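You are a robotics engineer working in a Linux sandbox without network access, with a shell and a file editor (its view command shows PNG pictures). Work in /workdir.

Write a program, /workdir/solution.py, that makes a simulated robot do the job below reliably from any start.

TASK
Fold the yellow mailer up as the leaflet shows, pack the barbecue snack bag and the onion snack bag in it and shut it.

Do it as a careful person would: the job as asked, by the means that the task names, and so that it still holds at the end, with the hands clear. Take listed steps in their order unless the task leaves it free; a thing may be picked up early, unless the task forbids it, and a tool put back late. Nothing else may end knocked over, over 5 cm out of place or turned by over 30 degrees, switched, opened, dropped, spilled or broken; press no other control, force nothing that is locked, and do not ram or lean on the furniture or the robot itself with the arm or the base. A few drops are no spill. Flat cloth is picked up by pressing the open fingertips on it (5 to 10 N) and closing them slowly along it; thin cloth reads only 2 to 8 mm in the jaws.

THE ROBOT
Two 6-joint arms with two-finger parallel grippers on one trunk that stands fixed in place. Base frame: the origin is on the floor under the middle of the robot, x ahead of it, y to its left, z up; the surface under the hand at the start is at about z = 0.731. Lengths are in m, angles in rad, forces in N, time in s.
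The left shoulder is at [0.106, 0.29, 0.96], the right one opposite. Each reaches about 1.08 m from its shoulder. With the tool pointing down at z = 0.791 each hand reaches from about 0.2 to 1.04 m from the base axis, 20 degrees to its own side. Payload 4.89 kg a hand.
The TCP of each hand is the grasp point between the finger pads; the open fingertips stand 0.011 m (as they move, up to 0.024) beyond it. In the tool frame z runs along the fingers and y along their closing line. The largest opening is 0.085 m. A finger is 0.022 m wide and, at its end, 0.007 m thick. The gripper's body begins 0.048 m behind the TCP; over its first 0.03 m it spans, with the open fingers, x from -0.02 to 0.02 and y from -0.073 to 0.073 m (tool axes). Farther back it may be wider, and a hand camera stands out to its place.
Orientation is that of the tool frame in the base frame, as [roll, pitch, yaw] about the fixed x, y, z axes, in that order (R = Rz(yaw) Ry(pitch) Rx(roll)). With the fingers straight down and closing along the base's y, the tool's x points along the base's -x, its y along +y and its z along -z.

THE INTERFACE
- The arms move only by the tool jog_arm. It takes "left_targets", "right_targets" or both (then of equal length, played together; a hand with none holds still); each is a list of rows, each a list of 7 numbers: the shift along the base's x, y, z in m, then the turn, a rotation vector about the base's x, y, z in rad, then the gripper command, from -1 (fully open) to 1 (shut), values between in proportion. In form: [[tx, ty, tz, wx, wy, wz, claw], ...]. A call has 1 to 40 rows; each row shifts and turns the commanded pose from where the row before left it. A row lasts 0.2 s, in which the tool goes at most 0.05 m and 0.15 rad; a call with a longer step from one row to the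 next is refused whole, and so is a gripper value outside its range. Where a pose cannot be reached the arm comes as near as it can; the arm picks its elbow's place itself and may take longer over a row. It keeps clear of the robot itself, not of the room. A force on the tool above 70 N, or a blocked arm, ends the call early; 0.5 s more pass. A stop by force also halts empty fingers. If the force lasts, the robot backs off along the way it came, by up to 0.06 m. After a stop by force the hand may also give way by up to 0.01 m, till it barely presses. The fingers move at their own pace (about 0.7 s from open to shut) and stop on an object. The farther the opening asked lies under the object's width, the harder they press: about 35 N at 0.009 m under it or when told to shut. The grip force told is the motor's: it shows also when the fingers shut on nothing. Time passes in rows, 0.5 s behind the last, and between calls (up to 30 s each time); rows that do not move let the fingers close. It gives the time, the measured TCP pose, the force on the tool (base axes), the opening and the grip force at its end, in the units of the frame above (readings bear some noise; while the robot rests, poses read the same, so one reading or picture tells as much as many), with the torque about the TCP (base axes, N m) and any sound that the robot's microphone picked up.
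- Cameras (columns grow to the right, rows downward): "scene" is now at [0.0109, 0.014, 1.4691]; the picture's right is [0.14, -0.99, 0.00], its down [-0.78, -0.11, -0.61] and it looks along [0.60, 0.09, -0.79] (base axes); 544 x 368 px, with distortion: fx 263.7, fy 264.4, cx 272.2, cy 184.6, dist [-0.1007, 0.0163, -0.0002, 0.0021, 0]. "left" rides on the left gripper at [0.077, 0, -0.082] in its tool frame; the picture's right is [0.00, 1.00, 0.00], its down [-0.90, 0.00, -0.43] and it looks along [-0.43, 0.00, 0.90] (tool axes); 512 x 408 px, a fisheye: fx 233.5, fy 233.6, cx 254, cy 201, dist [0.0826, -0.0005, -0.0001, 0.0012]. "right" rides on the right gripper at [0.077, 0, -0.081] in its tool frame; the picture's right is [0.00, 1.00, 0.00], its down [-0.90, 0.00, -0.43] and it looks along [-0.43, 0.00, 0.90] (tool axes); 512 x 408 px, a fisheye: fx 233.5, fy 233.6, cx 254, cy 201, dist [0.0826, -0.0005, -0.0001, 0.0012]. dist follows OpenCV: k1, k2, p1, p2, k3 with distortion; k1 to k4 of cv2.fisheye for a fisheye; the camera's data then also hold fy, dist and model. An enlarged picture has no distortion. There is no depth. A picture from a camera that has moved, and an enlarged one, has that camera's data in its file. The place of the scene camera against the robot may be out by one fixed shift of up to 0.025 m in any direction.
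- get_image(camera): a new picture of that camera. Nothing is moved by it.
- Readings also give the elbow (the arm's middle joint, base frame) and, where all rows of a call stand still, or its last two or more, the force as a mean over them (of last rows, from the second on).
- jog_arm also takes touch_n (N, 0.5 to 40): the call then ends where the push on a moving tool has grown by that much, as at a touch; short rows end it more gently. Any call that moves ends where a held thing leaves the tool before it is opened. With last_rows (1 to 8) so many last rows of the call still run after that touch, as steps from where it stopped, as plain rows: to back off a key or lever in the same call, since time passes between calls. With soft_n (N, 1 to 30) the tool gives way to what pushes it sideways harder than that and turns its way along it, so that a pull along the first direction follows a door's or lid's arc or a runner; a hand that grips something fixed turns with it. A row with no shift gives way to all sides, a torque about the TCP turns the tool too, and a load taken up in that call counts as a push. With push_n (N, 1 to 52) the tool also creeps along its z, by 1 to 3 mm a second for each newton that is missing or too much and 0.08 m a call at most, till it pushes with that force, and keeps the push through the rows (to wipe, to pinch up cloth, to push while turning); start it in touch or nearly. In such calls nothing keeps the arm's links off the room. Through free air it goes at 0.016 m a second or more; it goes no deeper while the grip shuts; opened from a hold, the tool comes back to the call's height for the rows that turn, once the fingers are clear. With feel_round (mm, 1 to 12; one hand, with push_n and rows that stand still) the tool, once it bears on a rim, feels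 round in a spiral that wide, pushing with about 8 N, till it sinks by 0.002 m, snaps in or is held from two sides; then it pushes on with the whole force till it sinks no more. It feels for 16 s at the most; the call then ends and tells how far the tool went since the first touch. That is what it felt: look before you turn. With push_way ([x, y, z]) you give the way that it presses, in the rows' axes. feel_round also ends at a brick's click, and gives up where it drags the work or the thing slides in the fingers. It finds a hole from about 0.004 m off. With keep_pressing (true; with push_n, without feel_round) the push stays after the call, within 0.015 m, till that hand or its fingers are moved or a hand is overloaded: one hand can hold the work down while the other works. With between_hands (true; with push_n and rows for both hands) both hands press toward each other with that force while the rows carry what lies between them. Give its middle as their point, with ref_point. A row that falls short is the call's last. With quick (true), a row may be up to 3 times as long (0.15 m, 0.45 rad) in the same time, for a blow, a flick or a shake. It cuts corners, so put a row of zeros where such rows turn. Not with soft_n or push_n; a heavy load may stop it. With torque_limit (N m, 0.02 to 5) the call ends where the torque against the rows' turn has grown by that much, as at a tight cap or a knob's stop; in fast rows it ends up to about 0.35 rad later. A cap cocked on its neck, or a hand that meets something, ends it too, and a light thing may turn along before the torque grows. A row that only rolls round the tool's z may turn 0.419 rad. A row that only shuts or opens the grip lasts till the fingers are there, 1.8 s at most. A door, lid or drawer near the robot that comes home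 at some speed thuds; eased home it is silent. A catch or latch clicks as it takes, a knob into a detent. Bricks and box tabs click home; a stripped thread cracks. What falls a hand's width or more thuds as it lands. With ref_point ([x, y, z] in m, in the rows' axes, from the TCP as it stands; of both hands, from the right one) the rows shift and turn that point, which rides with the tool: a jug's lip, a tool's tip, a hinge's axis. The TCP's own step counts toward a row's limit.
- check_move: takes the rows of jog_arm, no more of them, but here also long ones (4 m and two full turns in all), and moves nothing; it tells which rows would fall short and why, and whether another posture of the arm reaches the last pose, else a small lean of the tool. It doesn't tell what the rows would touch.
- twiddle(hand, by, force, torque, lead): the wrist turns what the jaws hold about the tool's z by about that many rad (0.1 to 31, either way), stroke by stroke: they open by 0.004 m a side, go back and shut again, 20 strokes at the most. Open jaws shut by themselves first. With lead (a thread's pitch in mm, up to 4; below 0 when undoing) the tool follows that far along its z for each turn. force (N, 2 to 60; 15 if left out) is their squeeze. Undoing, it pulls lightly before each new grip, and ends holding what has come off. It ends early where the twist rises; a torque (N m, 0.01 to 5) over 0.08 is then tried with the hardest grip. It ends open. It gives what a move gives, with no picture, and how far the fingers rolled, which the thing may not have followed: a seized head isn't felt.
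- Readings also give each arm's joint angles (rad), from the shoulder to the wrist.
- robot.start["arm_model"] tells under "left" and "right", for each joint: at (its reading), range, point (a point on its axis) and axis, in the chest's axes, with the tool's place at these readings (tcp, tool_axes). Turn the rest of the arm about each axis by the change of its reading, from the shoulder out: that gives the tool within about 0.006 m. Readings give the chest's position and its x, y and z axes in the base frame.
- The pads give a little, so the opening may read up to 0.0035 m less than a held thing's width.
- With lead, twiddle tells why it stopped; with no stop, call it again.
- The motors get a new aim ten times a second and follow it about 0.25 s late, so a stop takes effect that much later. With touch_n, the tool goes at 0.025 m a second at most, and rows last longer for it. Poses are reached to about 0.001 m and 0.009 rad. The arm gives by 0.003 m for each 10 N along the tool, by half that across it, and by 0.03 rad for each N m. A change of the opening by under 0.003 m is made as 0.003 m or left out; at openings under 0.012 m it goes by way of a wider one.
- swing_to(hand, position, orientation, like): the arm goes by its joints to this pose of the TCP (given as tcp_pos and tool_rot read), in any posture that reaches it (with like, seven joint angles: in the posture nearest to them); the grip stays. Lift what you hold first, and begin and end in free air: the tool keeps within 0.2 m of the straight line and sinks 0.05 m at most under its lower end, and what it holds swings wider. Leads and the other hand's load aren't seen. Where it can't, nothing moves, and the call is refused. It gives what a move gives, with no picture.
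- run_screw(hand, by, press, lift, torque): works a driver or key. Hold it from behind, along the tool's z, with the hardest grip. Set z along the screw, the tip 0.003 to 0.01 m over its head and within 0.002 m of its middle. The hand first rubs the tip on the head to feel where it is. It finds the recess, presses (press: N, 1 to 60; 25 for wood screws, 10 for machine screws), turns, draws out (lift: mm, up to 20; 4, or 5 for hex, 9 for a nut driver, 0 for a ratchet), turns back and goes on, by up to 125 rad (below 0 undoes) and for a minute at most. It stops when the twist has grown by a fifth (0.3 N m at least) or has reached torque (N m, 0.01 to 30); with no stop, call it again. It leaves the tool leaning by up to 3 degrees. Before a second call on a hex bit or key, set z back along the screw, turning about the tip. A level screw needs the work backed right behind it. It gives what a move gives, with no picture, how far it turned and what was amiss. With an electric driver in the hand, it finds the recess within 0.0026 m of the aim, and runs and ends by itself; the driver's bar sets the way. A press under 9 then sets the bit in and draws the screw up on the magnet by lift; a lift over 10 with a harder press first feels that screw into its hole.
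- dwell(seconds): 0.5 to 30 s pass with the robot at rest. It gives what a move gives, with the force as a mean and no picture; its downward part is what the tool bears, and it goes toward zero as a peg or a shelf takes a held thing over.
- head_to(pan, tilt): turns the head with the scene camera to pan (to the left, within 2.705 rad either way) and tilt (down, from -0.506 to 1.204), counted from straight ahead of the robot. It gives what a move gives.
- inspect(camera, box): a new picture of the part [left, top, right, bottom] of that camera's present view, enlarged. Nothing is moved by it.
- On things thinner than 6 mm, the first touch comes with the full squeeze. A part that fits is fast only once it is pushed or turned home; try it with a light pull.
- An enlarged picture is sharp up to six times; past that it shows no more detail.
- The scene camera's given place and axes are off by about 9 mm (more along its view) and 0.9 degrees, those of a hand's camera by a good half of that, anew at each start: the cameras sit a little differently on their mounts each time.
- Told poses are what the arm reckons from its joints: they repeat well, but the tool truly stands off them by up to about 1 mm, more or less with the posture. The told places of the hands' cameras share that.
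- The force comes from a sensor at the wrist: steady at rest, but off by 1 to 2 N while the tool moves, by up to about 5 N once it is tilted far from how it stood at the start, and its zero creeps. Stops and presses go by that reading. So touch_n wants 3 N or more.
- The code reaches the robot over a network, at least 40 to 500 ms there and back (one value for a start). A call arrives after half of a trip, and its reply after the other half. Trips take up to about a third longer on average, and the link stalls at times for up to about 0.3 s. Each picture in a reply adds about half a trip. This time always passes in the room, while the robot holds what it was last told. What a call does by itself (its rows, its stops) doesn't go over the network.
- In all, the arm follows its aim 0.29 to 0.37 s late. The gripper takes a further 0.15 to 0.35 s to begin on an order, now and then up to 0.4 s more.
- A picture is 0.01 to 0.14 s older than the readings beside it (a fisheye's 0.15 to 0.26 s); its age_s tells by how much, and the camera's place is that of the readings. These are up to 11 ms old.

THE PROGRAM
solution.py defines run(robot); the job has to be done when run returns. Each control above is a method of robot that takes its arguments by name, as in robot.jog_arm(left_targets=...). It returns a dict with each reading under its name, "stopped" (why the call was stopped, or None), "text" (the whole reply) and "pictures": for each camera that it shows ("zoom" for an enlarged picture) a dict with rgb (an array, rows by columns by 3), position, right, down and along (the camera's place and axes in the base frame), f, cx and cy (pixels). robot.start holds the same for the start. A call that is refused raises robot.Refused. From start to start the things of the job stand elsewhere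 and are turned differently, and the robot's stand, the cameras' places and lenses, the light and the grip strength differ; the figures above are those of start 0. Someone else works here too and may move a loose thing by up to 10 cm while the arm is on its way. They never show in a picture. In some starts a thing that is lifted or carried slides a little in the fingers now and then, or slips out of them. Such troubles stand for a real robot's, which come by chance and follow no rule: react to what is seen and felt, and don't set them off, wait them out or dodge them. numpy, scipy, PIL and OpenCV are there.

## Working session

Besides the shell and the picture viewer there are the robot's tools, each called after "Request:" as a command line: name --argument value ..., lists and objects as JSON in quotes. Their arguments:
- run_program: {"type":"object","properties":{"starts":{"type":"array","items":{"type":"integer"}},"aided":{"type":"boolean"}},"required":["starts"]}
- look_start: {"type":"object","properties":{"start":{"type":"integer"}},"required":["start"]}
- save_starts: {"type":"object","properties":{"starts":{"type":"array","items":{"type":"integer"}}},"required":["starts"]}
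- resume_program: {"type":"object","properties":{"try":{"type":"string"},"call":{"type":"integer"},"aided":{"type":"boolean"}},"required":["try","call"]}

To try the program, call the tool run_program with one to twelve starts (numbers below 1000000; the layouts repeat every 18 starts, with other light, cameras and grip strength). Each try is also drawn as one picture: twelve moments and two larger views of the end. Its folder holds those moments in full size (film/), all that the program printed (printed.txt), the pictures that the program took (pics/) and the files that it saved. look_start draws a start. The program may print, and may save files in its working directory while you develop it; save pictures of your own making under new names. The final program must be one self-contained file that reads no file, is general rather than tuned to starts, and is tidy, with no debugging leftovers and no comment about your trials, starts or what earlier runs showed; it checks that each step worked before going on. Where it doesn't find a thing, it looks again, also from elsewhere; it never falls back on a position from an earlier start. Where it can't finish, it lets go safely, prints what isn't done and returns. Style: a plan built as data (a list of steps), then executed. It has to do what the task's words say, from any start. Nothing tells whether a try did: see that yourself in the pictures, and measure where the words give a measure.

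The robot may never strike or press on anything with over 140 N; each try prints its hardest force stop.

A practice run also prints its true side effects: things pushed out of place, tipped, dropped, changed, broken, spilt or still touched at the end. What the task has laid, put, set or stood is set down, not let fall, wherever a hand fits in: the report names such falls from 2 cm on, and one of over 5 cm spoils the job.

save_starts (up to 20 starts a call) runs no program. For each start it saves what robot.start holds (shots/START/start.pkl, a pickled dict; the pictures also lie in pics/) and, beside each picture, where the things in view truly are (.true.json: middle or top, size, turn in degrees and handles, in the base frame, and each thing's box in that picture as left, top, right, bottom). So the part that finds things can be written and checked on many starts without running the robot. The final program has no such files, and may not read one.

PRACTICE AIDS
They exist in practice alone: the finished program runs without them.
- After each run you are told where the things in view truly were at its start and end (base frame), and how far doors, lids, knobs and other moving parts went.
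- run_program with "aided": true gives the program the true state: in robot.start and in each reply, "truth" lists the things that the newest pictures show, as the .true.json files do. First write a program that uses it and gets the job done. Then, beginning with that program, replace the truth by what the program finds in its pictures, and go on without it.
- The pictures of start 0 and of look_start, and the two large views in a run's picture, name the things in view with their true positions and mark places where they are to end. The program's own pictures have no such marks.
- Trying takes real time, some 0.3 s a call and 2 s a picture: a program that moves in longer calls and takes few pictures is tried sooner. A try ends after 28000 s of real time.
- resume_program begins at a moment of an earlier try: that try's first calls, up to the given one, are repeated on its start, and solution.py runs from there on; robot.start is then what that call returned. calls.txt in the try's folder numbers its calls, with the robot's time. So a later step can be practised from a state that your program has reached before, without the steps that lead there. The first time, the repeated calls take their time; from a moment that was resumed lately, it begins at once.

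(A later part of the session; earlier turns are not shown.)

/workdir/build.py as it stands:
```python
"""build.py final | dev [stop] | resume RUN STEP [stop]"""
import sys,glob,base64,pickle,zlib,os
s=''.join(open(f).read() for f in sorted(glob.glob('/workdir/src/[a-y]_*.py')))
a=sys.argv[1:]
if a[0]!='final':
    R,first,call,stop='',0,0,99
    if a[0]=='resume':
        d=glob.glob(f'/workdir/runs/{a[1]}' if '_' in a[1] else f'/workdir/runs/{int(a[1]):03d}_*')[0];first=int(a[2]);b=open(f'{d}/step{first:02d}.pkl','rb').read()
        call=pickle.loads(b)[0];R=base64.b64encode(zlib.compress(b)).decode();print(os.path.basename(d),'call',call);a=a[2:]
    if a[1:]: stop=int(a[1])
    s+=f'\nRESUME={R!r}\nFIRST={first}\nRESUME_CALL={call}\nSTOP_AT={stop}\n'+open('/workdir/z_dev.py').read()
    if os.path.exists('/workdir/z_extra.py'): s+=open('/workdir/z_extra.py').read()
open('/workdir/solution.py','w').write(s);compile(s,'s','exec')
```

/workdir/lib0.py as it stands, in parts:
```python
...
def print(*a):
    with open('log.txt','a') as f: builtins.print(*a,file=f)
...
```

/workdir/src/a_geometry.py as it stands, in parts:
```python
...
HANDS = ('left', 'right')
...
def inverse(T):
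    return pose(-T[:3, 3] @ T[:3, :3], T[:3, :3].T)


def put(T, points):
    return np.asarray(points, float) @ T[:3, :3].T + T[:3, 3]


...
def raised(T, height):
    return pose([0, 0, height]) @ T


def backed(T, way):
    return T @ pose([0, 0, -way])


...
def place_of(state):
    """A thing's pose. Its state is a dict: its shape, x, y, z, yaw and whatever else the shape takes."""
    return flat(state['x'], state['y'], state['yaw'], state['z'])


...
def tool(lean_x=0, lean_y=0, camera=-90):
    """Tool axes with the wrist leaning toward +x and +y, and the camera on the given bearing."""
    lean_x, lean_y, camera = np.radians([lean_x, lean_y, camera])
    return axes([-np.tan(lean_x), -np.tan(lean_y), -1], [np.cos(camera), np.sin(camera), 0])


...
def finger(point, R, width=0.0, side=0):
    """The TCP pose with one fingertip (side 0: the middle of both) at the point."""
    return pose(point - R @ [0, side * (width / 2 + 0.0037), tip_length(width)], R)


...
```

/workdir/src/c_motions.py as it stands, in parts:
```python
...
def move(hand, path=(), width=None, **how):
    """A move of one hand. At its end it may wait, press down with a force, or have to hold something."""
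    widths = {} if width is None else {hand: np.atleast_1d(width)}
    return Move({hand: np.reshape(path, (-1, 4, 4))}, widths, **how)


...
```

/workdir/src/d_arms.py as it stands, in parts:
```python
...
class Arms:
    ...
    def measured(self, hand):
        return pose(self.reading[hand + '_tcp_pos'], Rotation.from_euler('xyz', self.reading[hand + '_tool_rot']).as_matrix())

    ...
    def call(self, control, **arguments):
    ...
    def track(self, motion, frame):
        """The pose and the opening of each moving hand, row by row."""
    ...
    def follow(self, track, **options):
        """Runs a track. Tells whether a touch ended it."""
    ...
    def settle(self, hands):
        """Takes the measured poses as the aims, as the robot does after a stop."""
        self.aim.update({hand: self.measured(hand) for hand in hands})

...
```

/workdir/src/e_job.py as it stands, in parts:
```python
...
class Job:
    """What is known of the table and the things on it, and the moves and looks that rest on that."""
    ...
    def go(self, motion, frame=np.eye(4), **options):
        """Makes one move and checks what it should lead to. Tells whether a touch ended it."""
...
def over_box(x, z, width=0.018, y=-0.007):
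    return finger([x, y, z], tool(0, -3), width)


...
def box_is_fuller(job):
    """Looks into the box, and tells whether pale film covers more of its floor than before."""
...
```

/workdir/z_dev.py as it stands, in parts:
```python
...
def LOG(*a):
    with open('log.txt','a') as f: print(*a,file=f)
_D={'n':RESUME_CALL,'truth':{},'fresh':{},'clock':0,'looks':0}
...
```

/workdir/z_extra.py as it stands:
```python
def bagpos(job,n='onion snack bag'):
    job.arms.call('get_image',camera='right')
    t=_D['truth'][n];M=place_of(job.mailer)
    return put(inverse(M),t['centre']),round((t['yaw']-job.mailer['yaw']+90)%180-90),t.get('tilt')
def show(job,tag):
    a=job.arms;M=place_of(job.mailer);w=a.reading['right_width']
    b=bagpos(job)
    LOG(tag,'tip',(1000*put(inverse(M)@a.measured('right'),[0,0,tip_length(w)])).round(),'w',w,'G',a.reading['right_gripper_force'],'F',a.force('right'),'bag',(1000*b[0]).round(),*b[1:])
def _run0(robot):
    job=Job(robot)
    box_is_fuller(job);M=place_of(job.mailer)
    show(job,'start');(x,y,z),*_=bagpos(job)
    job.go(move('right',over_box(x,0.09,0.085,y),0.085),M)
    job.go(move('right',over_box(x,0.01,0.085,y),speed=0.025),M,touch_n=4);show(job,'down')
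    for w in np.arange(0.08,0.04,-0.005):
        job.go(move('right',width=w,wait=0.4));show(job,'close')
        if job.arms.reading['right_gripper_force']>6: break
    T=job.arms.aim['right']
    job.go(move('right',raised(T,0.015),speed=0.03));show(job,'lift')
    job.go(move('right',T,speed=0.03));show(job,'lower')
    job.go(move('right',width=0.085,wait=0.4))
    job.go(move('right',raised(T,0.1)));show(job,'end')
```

Request:
resume_program --try "053_start39" --call 294 --aided true

```text
start 39: the program ran to its end; ended at 627 s after 36 calls; force stops 0; side effects: order onion was dropped, not set down; onion snack bag was let fall 11 cm into its place; picture: runs/055_start39/film.png
truly, at the start (base frame, m): yellow mailer middle [0.744, -0.02, 0.723], turned -153.0 degrees; barbecue snack bag middle [0.598, -0.313, 0.789], turned -88.0 degrees; yellow mailer inside top [0.746, -0.024, 0.724], turned -153.0 degrees; onion snack bag middle [0.664, -0.31, 0.789], turned -88.0 degrees; wooden bag holder middle [0.631, -0.312, 0.746], turned -88.0 degrees; bag spout middle [0.777, -0.511, 0.755], turned -103.0 degrees; yellow mailer right front ear middle [0.607, 0.011, 0.723], turned to -0.0 degrees (shut 90.0, open 0.0); yellow mailer front wall middle [0.702, 0.061, 0.723], turned to 0.0 degrees (shut 90.0, open 0.0); yellow mailer right lid wing middle [0.734, -0.231, 0.723], turned to 0.0 degrees (shut 90.0, open 0.0); spacer sleeve middle [0.816, -0.592, 0.79], turned -103.0 degrees; yellow mailer right inner wall middle [0.568, -0.11, 0.723], turned to 0.0 degrees (shut 90.0, open 0.0); yellow mailer right back ear middle [0.689, -0.15, 0.723], turned to 0.0 degrees (shut 90.0, open 0.0); ring arm middle [0.709, -0.698,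 0.73], turned -13.0 degrees; yellow mailer right outer wall middle [0.636, -0.076, 0.723], turned to -0.0 degrees (shut 90.0, open 0.0); yellow mailer right wall top middle [0.601, -0.093, 0.723], turned to 0.0 degrees (shut 90.0, open 0.0); yellow mailer left front ear middle [0.8, 0.11, 0.723], turned to -0.0 degrees (shut 90.0, open 0.0)
truly, at the end (base frame, m): yellow mailer middle [0.679, 0.139, 0.723], turned -87.0 degrees; barbecue snack bag middle [0.675, 0.134, 0.737], turned -178.0 degrees; yellow mailer inside top [0.683, 0.14, 0.724], turned -87.0 degrees; onion snack bag middle [0.662, 0.12, 0.763], turned -178.0 degrees; yellow mailer lid middle [0.735, 0.143, 0.85], turned to 0.7 degrees (shut 90.0, open 0.0); yellow mailer tuck flap middle [0.735, 0.143, 0.938], turned to 0.9 degrees (shut 90.0, open 0.0); yellow mailer right wall top middle [0.684, 0.056, 0.795], turned to 89.2 degrees (shut 90.0, open 0.0); yellow mailer right lid wing middle [0.741, 0.038, 0.85], turned to -0.1 degrees (shut 90.0, open 0.0); yellow mailer front wall middle [0.622, 0.136, 0.759], turned to 89.4 degrees (shut 90.0, open 0.0); yellow mailer right inner wall middle [0.683, 0.058, 0.76], turned to 90.9 degrees (shut 90.0, open 0.0); yellow mailer left wall top middle [0.674, 0.223, 0.795], turned to 88.8 degrees (shut 90.0, open 0.0); yellow mailer right front ear middle [0.652, 0.054, 0.758], turned to 89.5 degrees (shut 90.0, open 0.0); yellow mailer right outer wall middle [0.684, 0.053, 0.759], turned to 89.6 degrees (shut 90.0, open 0.0); yellow mailer back wall middle [0.735, 0.143, 0.759], turned to 89.4 degrees (shut 90.0, open 0.0); yellow mailer right back ear middle [0.715, 0.058, 0.758], turned to 89.5 degrees (shut 90.0, open 0.0); yellow mailer left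 lid wing middle [0.729, 0.247, 0.85], turned to -0.2 degrees (shut 90.0, open 0.0)
truly, parts that move: yellow mailer right front ear turns from 90 (shut) to 0 (open) degrees: -0 at the start, -27.7 to 143 on the way, 89.5 at the end; yellow mailer front wall turns from 90 (shut) to 0 (open) degrees: 0 at the start, 0 to 150.2 on the way, 89.4 at the end; yellow mailer right lid wing turns from 90 (shut) to 0 (open) degrees: 0 at the start, -0.1 to 0.2 on the way, -0.1 at the end; yellow mailer right inner wall turns from 90 (shut) to 0 (open) degrees: 0 at the start, 0 to 103 on the way, 90.9 at the end; yellow mailer right back ear turns from 90 (shut) to 0 (open) degrees: 0 at the start, -14 to 155.5 on the way, 89.5 at the end; yellow mailer right outer wall turns from 90 (shut) to 0 (open) degrees: -0 at the start, -0 to 90.3 on the way, 89.6 at the end; yellow mailer right wall top turns from 90 (shut) to 0 (open) degrees: 0 at the start, -0.1 to 100.4 on the way, 89.2 at the end; yellow mailer left front ear turns from 90 (shut) to 0 (open) degrees: -0 at the start, -27.7 to 149.3 on the way, 89.5 at the end
```

```bash
cd /workdir && cat runs/055_start39/log.txt | cut -c1-200; cat > mp.py <<'E'
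import sys,glob,numpy as np
from PIL import Image
import cv2
d=glob.glob(f'runs/{sys.argv[1]}*')[0];fs=sorted(glob.glob(f'{d}/pics/*{sys.argv[2]}.png'))
idx=[int(x) for x in sys.argv[4:]] or range(len(fs));k=float(sys.argv[3])
ims=[cv2.resize(np.array(Image.open(fs[i]).convert('RGB')),None,fx=k,fy=k,interpolation=cv2.INTER_AREA) for i in idx];print(len(fs),[fs[i].split('/')[-1][:3] for i in idx])
cols=min(len(ims),int(2.2/k));h=max(i.shape[0] for i in ims);w=max(i.shape[1] for i in ims);W=np.zeros((h*-(-len(ims)//cols),w*cols,3),np.uint8)
for n,i in enumerate(ims): W[h*(n//cols):,w*(n%cols):][:i.shape[0],:i.shape[1]]=i
Image.fromarray(W).save('pics/m.png')
E
python3 mp.py 055 right 0.7 1 3 -2
```

```text
  look 298 t=594 mailer  255/265 165/165 moved 0.7 err -0.0 -0.3 0.9 yaw 0.3 back=89 | back=89 front=89 LfrontE=90 Linner=91 Ltop=89 RfrontE=90 Rinner=90 Rtop=89
start tip [  0. -29. 150.] w 0.07 G 0.0 F [-0.7 -0.1  0.3] bag [ 23. -18.  40.] 90 90
down tip [ 21. -17.  45.] w 0.0848 G 0.1 F [-0.4 -0.2  0.4] bag [ 26. -18.  39.] -89 90
close tip [ 22. -17.  43.] w 0.0792 G 0.7 F [-0.4  0.3  2.2] bag [ 29. -18.  37.] -89 90
close tip [ 22. -17.  42.] w 0.0752 G 2.1 F [-0.4 -0.3  3. ] bag [ 30. -18.  35.] -89 90
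close tip [ 22. -17.  42.] w 0.0708 G 3.3 F [-0.7 -0.1  3.9] bag [ 30. -18.  34.] -89 91
close tip [ 22. -17.  41.] w 0.0659 G 2.1 F [-0.5  0.9  5.4] bag [ 31. -18.  33.] -89 91
close tip [ 22. -17.  41.] w 0.062 G 4.6 F [-0.8  1.2  6.7] bag [ 31. -18.  32.] -89 92
close tip [ 21. -17.  40.] w 0.0568 G 5.6 F [-1.2  1.   8.3] bag [ 32. -18.  30.] -89 92
close tip [ 21. -16.  40.] w 0.0512 G 2.8 F [-0.9  0.3  9.3] bag [ 32. -18.  30.] -89 92
     > 318 F [0.6, 6.3] w 0.036 0.0452 stopped in row 1 (right hand): the held thing left the tool; the commanded pose is now the measured one
close tip [ 21. -16.  38.] w 0.0461 G 1.7 F [ 0.2  0.  13. ] bag [ 29. -18.  30.] -89 89
lift tip [ 21. -16.  48.] w 0.0452 G 0.0 F [-0.5 -0.4  2.5] bag [ 30. -18.  36.] -89 90
lower tip [ 20. -16.  38.] w 0.0461 G 1.9 F [-1.4 -0.2 13.4] bag [ 30. -17.  29.] -89 90
     jump 325 onion  [-0.002  0.011  0.011] to [0.662, 0.12, 0.763] -178.0 90 ['_run_code', '<module>', 'run', '_run0']
end tip [ 22. -17. 143.] w 0.0853 G 0.1 F [-0.6 -0.3  0.1] bag [ 19. -18.  40.] 89 90
END t=626 back=89 front=89 LfrontE=90 Linner=91 Louter=90 Ltop=89 RbackE=90 RfrontE=90 Rinner=91 Router=90 Rtop=89
BAGS ('bar', array([ 5., -4., 14.]), 89, 90) ('oni', array([ 18., -18.,  40.]), 89, 90)
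16 ['343', '347', '372']
```

View /workdir/pics/m.png

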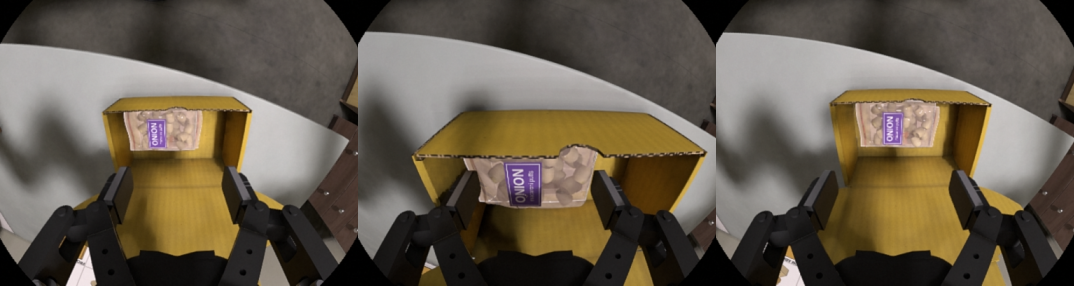

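```bash
cd /workdir && python3 - <<'E'
s=open('z_extra.py').read()
s=s[:s.index('def _run0')]+'''def rel(job,tag):
    a=job.arms;a.call('get_image',camera='right');t=_D['truth']['onion snack bag']
    LOG(tag,_D['clock'],'w',a.reading['right_width'],'G',a.reading['right_gripper_force'],'rel',(1000*put(inverse(a.measured('right')),t['centre'])).round(1),t.get('tilt'))
def _run0(robot):
    job=Job(robot);a=job.arms;a.settle(HANDS);a.width['right']=0.018
    rel(job,'start');M=place_of(job.mailer)
    tr=a.track(move('right',[over_box(0.1, 0.2, y=-0.03), over_box(-.056, 0.18, y=-0.02)]),M)['right']
    for i in range(0,len(tr),2):
        a.follow({'right':tr[i:i+2]});rel(job,i)
'''
open('z_extra.py','w').write(s)
E
python3 build.py resume 053_start39 110
```

```text
053_start39 call 294
```

Request:
resume_program --try "053_start39" --call 290 --aided true

```text
start 39: the program ran to its end; ended at 591 s after 21 calls; force stops 0; side effects: order onion was dropped, not set down; onion snack bag was let fall 12 cm into its place; picture: runs/056_start39/film.png
truly, at the start (base frame, m): yellow mailer middle [0.744, -0.02, 0.723], turned -153.0 degrees; barbecue snack bag middle [0.598, -0.313, 0.789], turned -88.0 degrees; yellow mailer inside top [0.746, -0.024, 0.724], turned -153.0 degrees; onion snack bag middle [0.664, -0.31, 0.789], turned -88.0 degrees; wooden bag holder middle [0.631, -0.312, 0.746], turned -88.0 degrees; bag spout middle [0.777, -0.511, 0.755], turned -103.0 degrees; yellow mailer right front ear middle [0.607, 0.011, 0.723], turned to -0.0 degrees (shut 90.0, open 0.0); yellow mailer front wall middle [0.702, 0.061, 0.723], turned to 0.0 degrees (shut 90.0, open 0.0); yellow mailer right lid wing middle [0.734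, -0.231, 0.723], turned to 0.0 degrees (shut 90.0, open 0.0); spacer sleeve middle [0.816, -0.592, 0.79], turned -103.0 degrees; yellow mailer right inner wall middle [0.568, -0.11, 0.723], turned to 0.0 degrees (shut 90.0, open 0.0); yellow mailer right back ear middle [0.689, -0.15, 0.723], turned to 0.0 degrees (shut 90.0, open 0.0); ring arm middle [0.709, -0.698, 0.73], turned -13.0 degrees; yellow mailer right outer wall middle [0.636, -0.076, 0.723], turned to -0.0 degrees (shut 90.0, open 0.0); yellow mailer right wall top middle [0.601, -0.093, 0.723], turned to 0.0 degrees (shut 90.0, open 0.0); yellow mailer left front ear middle [0.8, 0.11, 0.723], turned to -0.0 degrees (shut 90.0, open 0.0)
truly, at the end (base frame, m): yellow mailer middle [0.679, 0.139, 0.723], turned -87.0 degrees; barbecue snack bag middle [0.674, 0.127, 0.737], turned -176.0 degrees; yellow mailer inside top [0.683, 0.14, 0.724], turned -87.0 degrees; onion snack bag middle [0.667, 0.103, 0.777], turned -177.0 degrees; yellow mailer tuck flap middle [0.735, 0.143, 0.938], turned to 0.9 degrees (shut 90.0, open 0.0); yellow mailer left lid wing middle [0.73, 0.247, 0.85], turned to -0.2 degrees (shut 90.0, open 0.0); yellow mailer lid middle [0.736, 0.143, 0.85], turned to 0.7 degrees (shut 90.0, open 0.0); yellow mailer left wall top middle [0.674, 0.223, 0.795], turned to 88.8 degrees (shut 90.0, open 0.0); yellow mailer left inner wall middle [0.674, 0.22, 0.76], turned to 90.6 degrees (shut 90.0, open 0.0); yellow mailer left outer wall middle [0.674, 0.225, 0.759], turned to 89.6 degrees (shut 90.0, open 0.0); yellow mailer front wall middle [0.623, 0.136, 0.759], turned to 89.3 degrees (shut 90.0, open 0.0); yellow mailer back wall middle [0.735, 0.143, 0.759], turned to 89.3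 degrees (shut 90.0, open 0.0); yellow mailer right wall top middle [0.684, 0.056, 0.795], turned to 89.0 degrees (shut 90.0, open 0.0); yellow mailer right lid wing middle [0.742, 0.038, 0.85], turned to -0.1 degrees (shut 90.0, open 0.0); yellow mailer right inner wall middle [0.684, 0.059, 0.76], turned to 90.4 degrees (shut 90.0, open 0.0); yellow mailer right front ear middle [0.652, 0.054, 0.758], turned to 89.5 degrees (shut 90.0, open 0.0)
truly, parts that move: yellow mailer right front ear turns from 90 (shut) to 0 (open) degrees: -0 at the start, -27.7 to 143 on the way, 89.5 at the end; yellow mailer front wall turns from 90 (shut) to 0 (open) degrees: 0 at the start, 0 to 150.2 on the way, 89.3 at the end; yellow mailer right lid wing turns from 90 (shut) to 0 (open) degrees: 0 at the start, -0.1 to 0.2 on the way, -0.1 at the end; yellow mailer right inner wall turns from 90 (shut) to 0 (open) degrees: 0 at the start, 0 to 103 on the way, 90.4 at the end; yellow mailer right back ear turns from 90 (shut) to 0 (open) degrees: 0 at the start, -14 to 155.5 on the way, 89.5 at the end; yellow mailer right outer wall turns from 90 (shut) to 0 (open) degrees: -0 at the start, -0 to 90.3 on the way, 89.6 at the end; yellow mailer right wall top turns from 90 (shut) to 0 (open) degrees: 0 at the start, -0.1 to 100.4 on the way, 89 at the end; yellow mailer left front ear turns from 90 (shut) to 0 (open) degrees: -0 at the start, -27.7 to 149.3 on the way, 89.5 at the end
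```

```bash
cd /workdir && cat $(ls -d runs/* | tail -1)/log.txt | cut -c1-200 | grep -v jump
```

```text
start 0 w 0.0204 G 5.7 rel [ 0.2 -0.4 39.4] 3
0 579.2 w 0.0204 G 5.9 rel [ 0.4 -0.8 39.6] 3
2 580.5 w 0.0204 G 5.7 rel [ 0.7 -1.2 39.5] 3
4 581.8 w 0.0204 G 5.7 rel [ 0.9 -0.2 39.6] 3
6 583.0 w 0.0204 G 6.1 rel [ 0.8 -0.2 40.2] 3
8 585.2 w 0.0204 G 5.7 rel [ 0.6 -0.3 40.2] 4
10 586.5 w 0.0204 G 5.7 rel [ 0.2  0.1 39.6] 4
     > 308 F [0.8, 0.6] w 0.036 0.0172 heard: thud stopped in row 2 (right hand): the held thing left the tool; the commanded pose is now the measured one
12 589.4 w 0.0172 G 0.0 rel [ -4.  -13.4 160.5] 67
14 590.7 w 0.0172 G 0.1 rel [ -0.2 -91.9 150.5] 67
END t=591 back=89 front=89 LbackE=90 LfrontE=90 Linner=91 Louter=90 Ltop=89 RbackE=90 RfrontE=90 Rinner=90 Router=90 Rtop=89
BAGS ('bar', array([12., -6., 14.]), -89, 90) ('oni', array([ 35., -14.,  54.]), -90, 67)
```

```bash
cd /workdir && python3 - <<'E'
s=open('z_extra.py').read()
s=s[:s.index('def _run0')]+'''def _run0(robot):
    job=Job(robot)
    box_is_fuller(job);M=place_of(job.mailer)
    show(job,'start');(x,y,z),*_=bagpos(job)
    def P(z,y=-0.006): return finger([x,y,z],tool(0,-8,0),0.078)
    job.go(move('right',[P(0.2,-0.05),P(0.1,-0.02),P(0.075,-0.008)],0.078),M);show(job,'over')
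    job.go(move('right',P(0.03),speed=0.025),M,touch_n=6);show(job,'down')
    for w in np.arange(0.066,0.04,-0.004):
        job.go(move('right',width=w,wait=0.4));show(job,'close')
        if job.arms.reading['right_gripper_force']>5: break
    T=job.arms.aim['right']
    job.go(move('right',raised(T,0.04),speed=0.03));show(job,'lift')
    job.go(move('right',T,speed=0.03));show(job,'lower')
    job.go(move('right',width=0.075,wait=0.4))
    job.go(move('right',backed(T,0.12)));show(job,'end')
'''
open('z_extra.py','w').write(s)
E
python3 build.py resume 053_start39 110
```

```text
053_start39 call 294
```

Request:
resume_program --try "053_start39" --call 294 --aided true

```text
start 39: the program ran to its end; ended at 624 s after 34 calls; force stops 0; side effects: order onion was dropped, not set down; onion snack bag was let fall 11 cm into its place; picture: runs/057_start39/film.png
truly, at the start (base frame, m): yellow mailer middle [0.744, -0.02, 0.723], turned -153.0 degrees; barbecue snack bag middle [0.598, -0.313, 0.789], turned -88.0 degrees; yellow mailer inside top [0.746, -0.024, 0.724], turned -153.0 degrees; onion snack bag middle [0.664, -0.31, 0.789], turned -88.0 degrees; wooden bag holder middle [0.631, -0.312, 0.746], turned -88.0 degrees; bag spout middle [0.777, -0.511, 0.755], turned -103.0 degrees; yellow mailer right front ear middle [0.607, 0.011, 0.723], turned to -0.0 degrees (shut 90.0, open 0.0); yellow mailer front wall middle [0.702, 0.061, 0.723], turned to 0.0 degrees (shut 90.0, open 0.0); yellow mailer right lid wing middle [0.734, -0.231, 0.723], turned to 0.0 degrees (shut 90.0, open 0.0); spacer sleeve middle [0.816, -0.592, 0.79], turned -103.0 degrees; yellow mailer right inner wall middle [0.568, -0.11, 0.723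], turned to 0.0 degrees (shut 90.0, open 0.0); yellow mailer right back ear middle [0.689, -0.15, 0.723], turned to 0.0 degrees (shut 90.0, open 0.0); ring arm middle [0.709, -0.698, 0.73], turned -13.0 degrees; yellow mailer right outer wall middle [0.636, -0.076, 0.723], turned to -0.0 degrees (shut 90.0, open 0.0); yellow mailer right wall top middle [0.601, -0.093, 0.723], turned to 0.0 degrees (shut 90.0, open 0.0); yellow mailer left front ear middle [0.8, 0.11, 0.723], turned to -0.0 degrees (shut 90.0, open 0.0)
truly, at the end (base frame, m): yellow mailer middle [0.683, 0.142, 0.723], turned -87.0 degrees; barbecue snack bag middle [0.677, 0.13, 0.737], turned -176.0 degrees; yellow mailer inside top [0.687, 0.142, 0.724], turned -87.0 degrees; onion snack bag middle [0.665, 0.117, 0.763], turned -177.0 degrees; yellow mailer tuck flap middle [0.742, 0.145, 0.938], turned to 0.9 degrees (shut 90.0, open 0.0); yellow mailer lid middle [0.741, 0.145, 0.85], turned to -0.6 degrees (shut 90.0, open 0.0); yellow mailer right lid wing middle [0.747, 0.041, 0.85], turned to -0.1 degrees (shut 90.0, open 0.0); yellow mailer right wall top middle [0.688, 0.058, 0.795], turned to 89.0 degrees (shut 90.0, open 0.0); yellow mailer front wall middle [0.628, 0.138, 0.759], turned to 90.9 degrees (shut 90.0, open 0.0); yellow mailer left wall top middle [0.678, 0.225, 0.795], turned to 88.8 degrees (shut 90.0, open 0.0); yellow mailer left lid wing middle [0.734, 0.25, 0.85], turned to -0.2 degrees (shut 90.0, open 0.0); yellow mailer right inner wall middle [0.688, 0.061, 0.76], turned to 90.4 degrees (shut 90.0, open 0.0); yellow mailer right front ear middle [0.657, 0.056, 0.757], turned to 89.5 degrees (shut 90.0, open 0.0); yellow mailer right outer wall middle [0.688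, 0.056, 0.759], turned to 89.6 degrees (shut 90.0, open 0.0); yellow mailer right back ear middle [0.719, 0.06, 0.758], turned to 89.5 degrees (shut 90.0, open 0.0); yellow mailer back wall middle [0.739, 0.145, 0.759], turned to 89.5 degrees (shut 90.0, open 0.0)
truly, parts that move: yellow mailer right front ear turns from 90 (shut) to 0 (open) degrees: -0 at the start, -0 to 89.5 on the way, 89.5 at the end; yellow mailer front wall turns from 90 (shut) to 0 (open) degrees: 0 at the start, 0 to 91.1 on the way, 90.9 at the end; yellow mailer right lid wing turns from 90 (shut) to 0 (open) degrees: 0 at the start, -0.1 to 0 on the way, -0.1 at the end; yellow mailer right inner wall turns from 90 (shut) to 0 (open) degrees: 0 at the start, 0 to 90.4 on the way, 90.4 at the end; yellow mailer right back ear turns from 90 (shut) to 0 (open) degrees: 0 at the start, 0 to 89.5 on the way, 89.5 at the end; yellow mailer right outer wall turns from 90 (shut) to 0 (open) degrees: -0 at the start, -0 to 89.6 on the way, 89.6 at the end; yellow mailer right wall top turns from 90 (shut) to 0 (open) degrees: 0 at the start, 0 to 89 on the way, 89 at the end; yellow mailer left front ear turns from 90 (shut) to 0 (open) degrees: -0 at the start, -0 to 89.5 on the way, 89.5 at the end
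```

```bash
cd /workdir && cat $(ls -d runs/* | tail -1)/log.txt | cut -c1-200 | grep -v jump;  python3 mp.py 057 right 0.7 2 3 -5
```

```text
  look 298 t=594 mailer  253/260 171/171 moved 0.6 err -0.1 -0.3 0.9 yaw 0.3 back=89 | back=89 front=89 LfrontE=90 Linner=91 Ltop=89 RfrontE=90 Rinner=90 Rtop=89
start tip [  0. -29. 149.] w 0.07 G 0.0 F [-0.7 -0.4  0.9] bag [ 23. -18.  40.] 90 90
over tip [23. -7. 74.] w 0.078 G 0.0 F [-0.2  0.1  1. ] bag [ 24. -18.  40.] 90 90
down tip [23. -7. 73.] w 0.078 G 0.1 F [ 0.1 -0.2  2.3] bag [ 24. -18.  40.] 90 90
close tip [22. -7. 72.] w 0.0668 G 1.4 F [-1.5 -0.1  5.7] bag [ 23. -16.  40.] 90 90
close tip [22. -7. 72.] w 0.0631 G 2.4 F [-3.4 -0.7  8.2] bag [ 23. -15.  40.] 90 90
close tip [22. -7. 72.] w 0.0596 G 2.6 F [-2.8 -0.9  8.4] bag [ 22. -13.  40.] -89 90
close tip [22. -7. 71.] w 0.0556 G 2.6 F [-3.1 -1.8 10.2] bag [ 22. -12.  40.] -89 90
close tip [22. -7. 71.] w 0.0508 G 2.3 F [-2.8 -1.2 10.7] bag [21. -9. 40.] -88 90
close tip [22. -7. 71.] w 0.0472 G 2.8 F [-3.5 -1.  11.4] bag [21. -8. 40.] -88 90
close tip [21. -7. 71.] w 0.0435 G 3.2 F [-4.3 -1.7 13.4] bag [20. -6. 40.] -87 90
lift tip [ 22.  -6. 105.] w 0.042 G 0.0 F [-0.4 -0.5  0.5] bag [21. -5. 40.] -87 90
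lower tip [22. -6. 71.] w 0.0428 G 0.8 F [-0.8 -2.3 12. ] bag [21. -5. 40.] -87 90
end tip [ 22. -23. 191.] w 0.0752 G 0.1 F [-0.1 -0.3  1.1] bag [ 22. -15.  40.] 90 90
END t=623 back=90 front=91 LfrontE=90 Linner=91 Louter=90 Ltop=89 RbackE=90 RfrontE=90 Rinner=90 Router=90 Rtop=89
BAGS ('bar', array([12., -7., 14.]), -89, 90) ('oni', array([ 24., -19.,  40.]), -90, 90)
16 ['345', '347', '363']
```

View /workdir/pics/m.png

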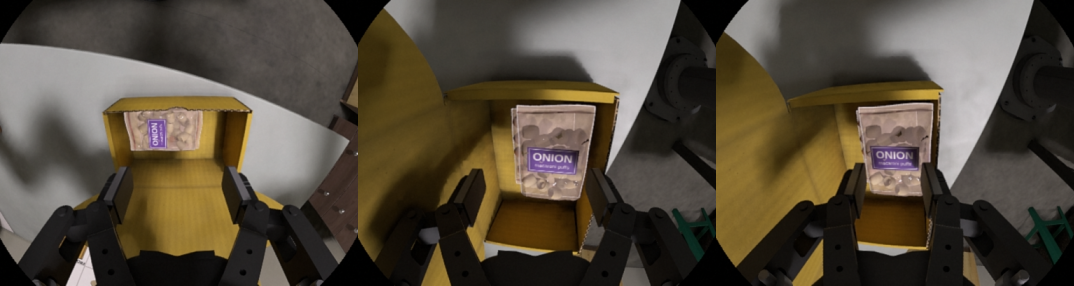

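```bash
cd /workdir && sed -i 's/def P(z,y=-0.006): return finger(\[x,y,z\],tool(0,-8,0),0.078)/def P(z,y=-0.004): return finger([x,y,z],tool(0,-8,0),0.074)/; s/P(0.075,-0.008)\],0.078)/P(0.078,0.002),P(0.06,0.0)],0.074)/' z_extra.py && python3 build.py resume 053_start39 110
```

```text
053_start39 call 294
```

Request:
resume_program --try "053_start39" --call 294 --aided true

```text
start 39: the program ran to its end; ended at 621 s after 30 calls; force stops 0; side effects: order onion was dropped, not set down; onion snack bag was let fall 9 cm into its place; picture: runs/058_start39/film.png
truly, at the start (base frame, m): yellow mailer middle [0.744, -0.02, 0.723], turned -153.0 degrees; barbecue snack bag middle [0.598, -0.313, 0.789], turned -88.0 degrees; yellow mailer inside top [0.746, -0.024, 0.724], turned -153.0 degrees; onion snack bag middle [0.664, -0.31, 0.789], turned -88.0 degrees; wooden bag holder middle [0.631, -0.312, 0.746], turned -88.0 degrees; bag spout middle [0.777, -0.511, 0.755], turned -103.0 degrees; yellow mailer right front ear middle [0.607, 0.011, 0.723], turned to -0.0 degrees (shut 90.0, open 0.0); yellow mailer front wall middle [0.702, 0.061, 0.723], turned to 0.0 degrees (shut 90.0, open 0.0); yellow mailer right lid wing middle [0.734, -0.231, 0.723], turned to 0.0 degrees (shut 90.0, open 0.0); spacer sleeve middle [0.816, -0.592, 0.79], turned -103.0 degrees; yellow mailer right inner wall middle [0.568, -0.11, 0.723], turned to 0.0 degrees (shut 90.0, open 0.0); yellow mailer right back ear middle [0.689, -0.15, 0.723], turned to 0.0 degrees (shut 90.0, open 0.0); ring arm middle [0.709, -0.698, 0.73], turned -13.0 degrees; yellow mailer right outer wall middle [0.636, -0.076, 0.723], turned to -0.0 degrees (shut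 90.0, open 0.0); yellow mailer right wall top middle [0.601, -0.093, 0.723], turned to 0.0 degrees (shut 90.0, open 0.0); yellow mailer left front ear middle [0.8, 0.11, 0.723], turned to -0.0 degrees (shut 90.0, open 0.0)
truly, at the end (base frame, m): yellow mailer middle [0.679, 0.137, 0.723], turned -87.0 degrees; barbecue snack bag middle [0.682, 0.126, 0.737], turned -177.0 degrees; yellow mailer inside top [0.683, 0.137, 0.724], turned -87.0 degrees; onion snack bag middle [0.682, 0.116, 0.763], turned -176.0 degrees; yellow mailer lid middle [0.739, 0.14, 0.85], turned to -1.4 degrees (shut 90.0, open 0.0); yellow mailer tuck flap middle [0.742, 0.14, 0.938], turned to 0.9 degrees (shut 90.0, open 0.0); yellow mailer right wall top middle [0.683, 0.053, 0.795], turned to 89.0 degrees (shut 90.0, open 0.0); yellow mailer right lid wing middle [0.744, 0.035, 0.85], turned to -0.1 degrees (shut 90.0, open 0.0); yellow mailer front wall middle [0.622, 0.134, 0.759], turned to 88.9 degrees (shut 90.0, open 0.0); yellow mailer left wall top middle [0.675, 0.221, 0.795], turned to 88.8 degrees (shut 90.0, open 0.0); yellow mailer right inner wall middle [0.683, 0.056, 0.76], turned to 90.4 degrees (shut 90.0, open 0.0); yellow mailer right front ear middle [0.652, 0.052, 0.758], turned to 89.5 degrees (shut 90.0, open 0.0); yellow mailer right outer wall middle [0.684, 0.051, 0.759], turned to 89.6 degrees (shut 90.0, open 0.0); yellow mailer left lid wing middle [0.733, 0.245, 0.85], turned to -0.2 degrees (shut 90.0, open 0.0); yellow mailer back wall middle [0.736, 0.14, 0.759], turned to 88.9 degrees (shut 90.0, open 0.0); yellow mailer right back ear middle [0.715, 0.055, 0.758], turned to 89.5 degrees (shut 90.0, open 0.0)
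truly, parts that move: yellow mailer right front ear turns from 90 (shut) to 0 (open) degrees: -0 at the start, -0 to 89.5 on the way, 89.5 at the end; yellow mailer front wall turns from 90 (shut) to 0 (open) degrees: 0 at the start, 0 to 90.4 on the way, 88.9 at the end; yellow mailer right lid wing turns from 90 (shut) to 0 (open) degrees: 0 at the start, -0.1 to 0 on the way, -0.1 at the end; yellow mailer right inner wall turns from 90 (shut) to 0 (open) degrees: 0 at the start, 0 to 90.4 on the way, 90.4 at the end; yellow mailer right back ear turns from 90 (shut) to 0 (open) degrees: 0 at the start, 0 to 89.5 on the way, 89.5 at the end; yellow mailer right outer wall turns from 90 (shut) to 0 (open) degrees: -0 at the start, -0 to 89.6 on the way, 89.6 at the end; yellow mailer right wall top turns from 90 (shut) to 0 (open) degrees: 0 at the start, 0 to 89 on the way, 89 at the end; yellow mailer left front ear turns from 90 (shut) to 0 (open) degrees: -0 at the start, -0 to 89.5 on the way, 89.5 at the end
```

```bash
cd /workdir && cat $(ls -d runs/* | tail -1)/log.txt | cut -c1-200 | grep -v jump
```

```text
  look 298 t=594 mailer  253/260 170/170 moved 0.5 err -0.1 -0.3 0.9 yaw 0.3 back=89 | back=89 front=89 LfrontE=90 Linner=91 Ltop=89 RfrontE=90 Rinner=90 Rtop=89
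start tip [  0. -29. 149.] w 0.07 G 0.0 F [-0.7 -0.4  0.9] bag [ 23. -18.  40.] 90 90
over tip [23.  2. 60.] w 0.0741 G 0.0 F [-0.5 -0.5  1.1] bag [ 24. -12.  40.] 90 90
down tip [23. -1. 42.] w 0.0736 G 0.1 F [-0.1 -0.2  1.9] bag [25. -4. 40.] 89 90
close tip [23. -1. 40.] w 0.0659 G 0.1 F [ 0.1 -0.2  2.8] bag [24. -1. 40.] -89 90
close tip [23. -0. 39.] w 0.0629 G 1.0 F [-0.6 -0.5  4.7] bag [24. -0. 39.] -89 90
close tip [22. -0. 39.] w 0.0592 G 2.3 F [-0.5 -0.4  5.9] bag [24. -0. 39.] -89 90
close tip [22. -0. 38.] w 0.0552 G 3.8 F [-0.8 -0.3  5.2] bag [23. -0. 38.] -89 90
close tip [22. -0. 37.] w 0.0519 G 5.2 F [-0.9 -0.4  5.7] bag [23.  1. 36.] -89 90
lift tip [22. -1. 75.] w 0.0519 G 5.2 F [-1.  -0.5  0.6] bag [23. -0. 74.] -89 90
lower tip [22. -0. 37.] w 0.0519 G 6.8 F [-1.4 -0.9  5.7] bag [23.  1. 36.] -89 90
end tip [ 22. -17. 160.] w 0.0748 G 0.1 F [-0.5 -0.4  0.6] bag [24.  2. 40.] -89 90
END t=620 back=89 front=89 LfrontE=90 Linner=91 Louter=90 Ltop=89 RbackE=90 RfrontE=90 Rinner=90 Router=90 Rtop=89
BAGS ('bar', array([11.,  2., 14.]), -90, 90) ('oni', array([21.,  2., 40.]), -89, 90)
```

```bash
cd /workdir && sed -i "s/raised(T,0.04),speed=0.03/backed(T,0.09),speed=0.05/" z_extra.py && python3 build.py resume 053_start39 110
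```

```text
053_start39 call 294
```

Request:
resume_program --try "053_start39" --call 294 --aided true

```text
start 39: the program ran to its end; ended at 618 s after 27 calls; force stops 0; side effects: order onion was dropped, not set down; onion snack bag was let fall 9 cm into its place; picture: runs/059_start39/film.png
truly, at the start (base frame, m): yellow mailer middle [0.744, -0.02, 0.723], turned -153.0 degrees; barbecue snack bag middle [0.598, -0.313, 0.789], turned -88.0 degrees; yellow mailer inside top [0.746, -0.024, 0.724], turned -153.0 degrees; onion snack bag middle [0.664, -0.31, 0.789], turned -88.0 degrees; wooden bag holder middle [0.631, -0.312, 0.746], turned -88.0 degrees; bag spout middle [0.777, -0.511, 0.755], turned -103.0 degrees; yellow mailer right front ear middle [0.607, 0.011, 0.723], turned to -0.0 degrees (shut 90.0, open 0.0); yellow mailer front wall middle [0.702, 0.061, 0.723], turned to 0.0 degrees (shut 90.0, open 0.0); yellow mailer right lid wing middle [0.734, -0.231, 0.723], turned to 0.0 degrees (shut 90.0, open 0.0); spacer sleeve middle [0.816, -0.592, 0.79], turned -103.0 degrees; yellow mailer right inner wall middle [0.568, -0.11, 0.723], turned to 0.0 degrees (shut 90.0, open 0.0); yellow mailer right back ear middle [0.689, -0.15, 0.723], turned to 0.0 degrees (shut 90.0, open 0.0); ring arm middle [0.709, -0.698, 0.73], turned -13.0 degrees; yellow mailer right outer wall middle [0.636, -0.076, 0.723], turned to -0.0 degrees (shut 90.0, open 0.0); yellow mailer right wall top middle [0.601, -0.093, 0.723], turned to 0.0 degrees (shut 90.0, open 0.0); yellow mailer left front ear middle [0.8, 0.11, 0.723], turned to -0.0 degrees (shut 90.0, open 0.0)
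truly, at the end (base frame, m): yellow mailer middle [0.679, 0.137, 0.723], turned -87.0 degrees; barbecue snack bag middle [0.684, 0.126, 0.737], turned -177.0 degrees; yellow mailer inside top [0.683, 0.138, 0.724], turned -87.0 degrees; onion snack bag middle [0.683, 0.115, 0.763], turned -176.0 degrees; yellow mailer tuck flap middle [0.742, 0.141, 0.938], turned to 0.9 degrees (shut 90.0, open 0.0); yellow mailer lid middle [0.739, 0.141, 0.85], turned to -1.3 degrees (shut 90.0, open 0.0); yellow mailer right wall top middle [0.684, 0.054, 0.795], turned to 89.0 degrees (shut 90.0, open 0.0); yellow mailer right lid wing middle [0.745, 0.036, 0.85], turned to -0.1 degrees (shut 90.0, open 0.0); yellow mailer front wall middle [0.622, 0.134, 0.759], turned to 88.9 degrees (shut 90.0, open 0.0); yellow mailer left wall top middle [0.674, 0.221, 0.795], turned to 88.8 degrees (shut 90.0, open 0.0); yellow mailer right inner wall middle [0.684, 0.057, 0.76], turned to 90.4 degrees (shut 90.0, open 0.0); yellow mailer right front ear middle [0.652, 0.052, 0.758], turned to 89.5 degrees (shut 90.0, open 0.0); yellow mailer right outer wall middle [0.684, 0.051, 0.759], turned to 89.6 degrees (shut 90.0, open 0.0); yellow mailer left lid wing middle [0.733, 0.245, 0.85], turned to -0.2 degrees (shut 90.0, open 0.0); yellow mailer back wall middle [0.736, 0.141, 0.759], turned to 88.9 degrees (shut 90.0, open 0.0); yellow mailer right back ear middle [0.715, 0.056, 0.758], turned to 89.5 degrees (shut 90.0, open 0.0)
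truly, parts that move: yellow mailer right front ear turns from 90 (shut) to 0 (open) degrees: -0 at the start, -0 to 89.5 on the way, 89.5 at the end; yellow mailer front wall turns from 90 (shut) to 0 (open) degrees: 0 at the start, 0 to 90.2 on the way, 88.9 at the end; yellow mailer right lid wing turns from 90 (shut) to 0 (open) degrees: 0 at the start, -0.1 to 0 on the way, -0.1 at the end; yellow mailer right inner wall turns from 90 (shut) to 0 (open) degrees: 0 at the start, 0 to 90.4 on the way, 90.4 at the end; yellow mailer right back ear turns from 90 (shut) to 0 (open) degrees: 0 at the start, 0 to 89.5 on the way, 89.5 at the end; yellow mailer right outer wall turns from 90 (shut) to 0 (open) degrees: -0 at the start, -0 to 89.6 on the way, 89.6 at the end; yellow mailer right wall top turns from 90 (shut) to 0 (open) degrees: 0 at the start, 0 to 89 on the way, 89 at the end; yellow mailer left front ear turns from 90 (shut) to 0 (open) degrees: -0 at the start, -0 to 89.5 on the way, 89.5 at the end
```

```bash
cd /workdir && cat $(ls -d runs/* | tail -1)/log.txt | cut -c1-200 | grep -v jump | tail -6
```

```text
     > 311 F [0.6, 1.2] w 0.036 0.0584 stopped in row 3 (right hand): the held thing left the tool; the commanded pose is now the measured one
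lift tip [ 22. -13. 126.] w 0.0584 G 0.0 F [-0.5 -0.3  0.8] bag [24.  1. 40.] 90 90
lower tip [23. -1. 39.] w 0.0592 G 2.3 F [-1.  -0.3  4. ] bag [24.  1. 35.] 90 90
end tip [ 23. -17. 161.] w 0.0752 G 0.0 F [-0.5 -0.4  0.4] bag [25.  3. 40.] -89 90
END t=617 back=89 front=89 LfrontE=90 Linner=91 Louter=90 Ltop=89 RbackE=90 RfrontE=90 Rinner=90 Router=90 Rtop=89
BAGS ('bar', array([11.,  4., 14.]), -90, 90) ('oni', array([22.,  3., 40.]), -89, 90)
```

```bash
cd /workdir && sed -i "s/np.arange(0.066,0.04,-0.004)/(0.06,0.049)/; s/_force'\]>5: break/_force']>15: break/" z_extra.py && python3 build.py resume 053_start39 110
```

```text
053_start39 call 294
```

Request:
resume_program --try "053_start39" --call 294 --aided true

```text
start 39: the program ran to its end; ended at 621 s after 25 calls; force stops 0; side effects: order onion was dropped, not set down; onion snack bag was let fall 9 cm into its place; picture: runs/060_start39/film.png
truly, at the start (base frame, m): yellow mailer middle [0.744, -0.02, 0.723], turned -153.0 degrees; barbecue snack bag middle [0.598, -0.313, 0.789], turned -88.0 degrees; yellow mailer inside top [0.746, -0.024, 0.724], turned -153.0 degrees; onion snack bag middle [0.664, -0.31, 0.789], turned -88.0 degrees; wooden bag holder middle [0.631, -0.312, 0.746], turned -88.0 degrees; bag spout middle [0.777, -0.511, 0.755], turned -103.0 degrees; yellow mailer right front ear middle [0.607, 0.011, 0.723], turned to -0.0 degrees (shut 90.0, open 0.0); yellow mailer front wall middle [0.702, 0.061, 0.723], turned to 0.0 degrees (shut 90.0, open 0.0); yellow mailer right lid wing middle [0.734, -0.231, 0.723], turned to 0.0 degrees (shut 90.0, open 0.0); spacer sleeve middle [0.816, -0.592, 0.79], turned -103.0 degrees; yellow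 mailer right inner wall middle [0.568, -0.11, 0.723], turned to 0.0 degrees (shut 90.0, open 0.0); yellow mailer right back ear middle [0.689, -0.15, 0.723], turned to 0.0 degrees (shut 90.0, open 0.0); ring arm middle [0.709, -0.698, 0.73], turned -13.0 degrees; yellow mailer right outer wall middle [0.636, -0.076, 0.723], turned to -0.0 degrees (shut 90.0, open 0.0); yellow mailer right wall top middle [0.601, -0.093, 0.723], turned to 0.0 degrees (shut 90.0, open 0.0); yellow mailer left front ear middle [0.8, 0.11, 0.723], turned to -0.0 degrees (shut 90.0, open 0.0)
truly, at the end (base frame, m): yellow mailer middle [0.68, 0.137, 0.723], turned -86.0 degrees; barbecue snack bag middle [0.687, 0.126, 0.737], turned -177.0 degrees; yellow mailer inside top [0.684, 0.138, 0.724], turned -86.0 degrees; onion snack bag middle [0.683, 0.116, 0.763], turned -175.0 degrees; yellow mailer lid middle [0.739, 0.141, 0.85], turned to -1.3 degrees (shut 90.0, open 0.0); yellow mailer tuck flap middle [0.743, 0.141, 0.938], turned to 0.9 degrees (shut 90.0, open 0.0); yellow mailer right wall top middle [0.685, 0.054, 0.795], turned to 89.0 degrees (shut 90.0, open 0.0); yellow mailer right lid wing middle [0.746, 0.037, 0.85], turned to -0.1 degrees (shut 90.0, open 0.0); yellow mailer front wall middle [0.623, 0.134, 0.759], turned to 89.0 degrees (shut 90.0, open 0.0); yellow mailer left wall top middle [0.674, 0.221, 0.795], turned to 88.8 degrees (shut 90.0, open 0.0); yellow mailer right inner wall middle [0.685, 0.057, 0.76], turned to 90.4 degrees (shut 90.0, open 0.0); yellow mailer right front ear middle [0.654, 0.052, 0.758], turned to 89.5 degrees (shut 90.0, open 0.0); yellow mailer right outer wall middle [0.685, 0.051, 0.759], turned to 89.6 degrees (shut 90.0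, open 0.0); yellow mailer left lid wing middle [0.733, 0.246, 0.85], turned to -0.2 degrees (shut 90.0, open 0.0); yellow mailer back wall middle [0.736, 0.141, 0.759], turned to 88.9 degrees (shut 90.0, open 0.0); yellow mailer right back ear middle [0.717, 0.056, 0.758], turned to 89.5 degrees (shut 90.0, open 0.0)
truly, parts that move: yellow mailer right front ear turns from 90 (shut) to 0 (open) degrees: -0 at the start, -0 to 89.5 on the way, 89.5 at the end; yellow mailer front wall turns from 90 (shut) to 0 (open) degrees: 0 at the start, 0 to 89.8 on the way, 89 at the end; yellow mailer right lid wing turns from 90 (shut) to 0 (open) degrees: 0 at the start, -0.1 to 0 on the way, -0.1 at the end; yellow mailer right inner wall turns from 90 (shut) to 0 (open) degrees: 0 at the start, 0 to 90.4 on the way, 90.4 at the end; yellow mailer right back ear turns from 90 (shut) to 0 (open) degrees: 0 at the start, 0 to 89.5 on the way, 89.5 at the end; yellow mailer right outer wall turns from 90 (shut) to 0 (open) degrees: -0 at the start, -0 to 89.6 on the way, 89.6 at the end; yellow mailer right wall top turns from 90 (shut) to 0 (open) degrees: 0 at the start, 0 to 89 on the way, 89 at the end; yellow mailer left front ear turns from 90 (shut) to 0 (open) degrees: -0 at the start, -0 to 89.5 on the way, 89.5 at the end
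```

```bash
cd /workdir && cat $(ls -d runs/* | tail -1)/log.txt | cut -c1-200 | grep -v jump | tail -6
```

```text
close tip [23.  0. 37.] w 0.0517 G 5.7 F [-1.1  0.   4.4] bag [25.  1. 37.] -89 90
lift tip [ 22. -12. 125.] w 0.0517 G 5.9 F [-0.5 -0.2  0.7] bag [ 23. -11. 124.] -89 90
lower tip [22.  1. 38.] w 0.0517 G 6.8 F [-1.4 -0.8  7.2] bag [23.  2. 37.] -89 90
end tip [ 22. -16. 160.] w 0.0756 G 0.1 F [-1.  -0.1  0.8] bag [24.  3. 40.] -88 90
END t=620 back=89 front=89 LfrontE=90 Linner=91 Louter=90 Ltop=89 RbackE=90 RfrontE=90 Rinner=90 Router=90 Rtop=89
BAGS ('bar', array([11.,  6., 14.]), 89, 90) ('oni', array([21.,  2., 40.]), -89, 90)
```

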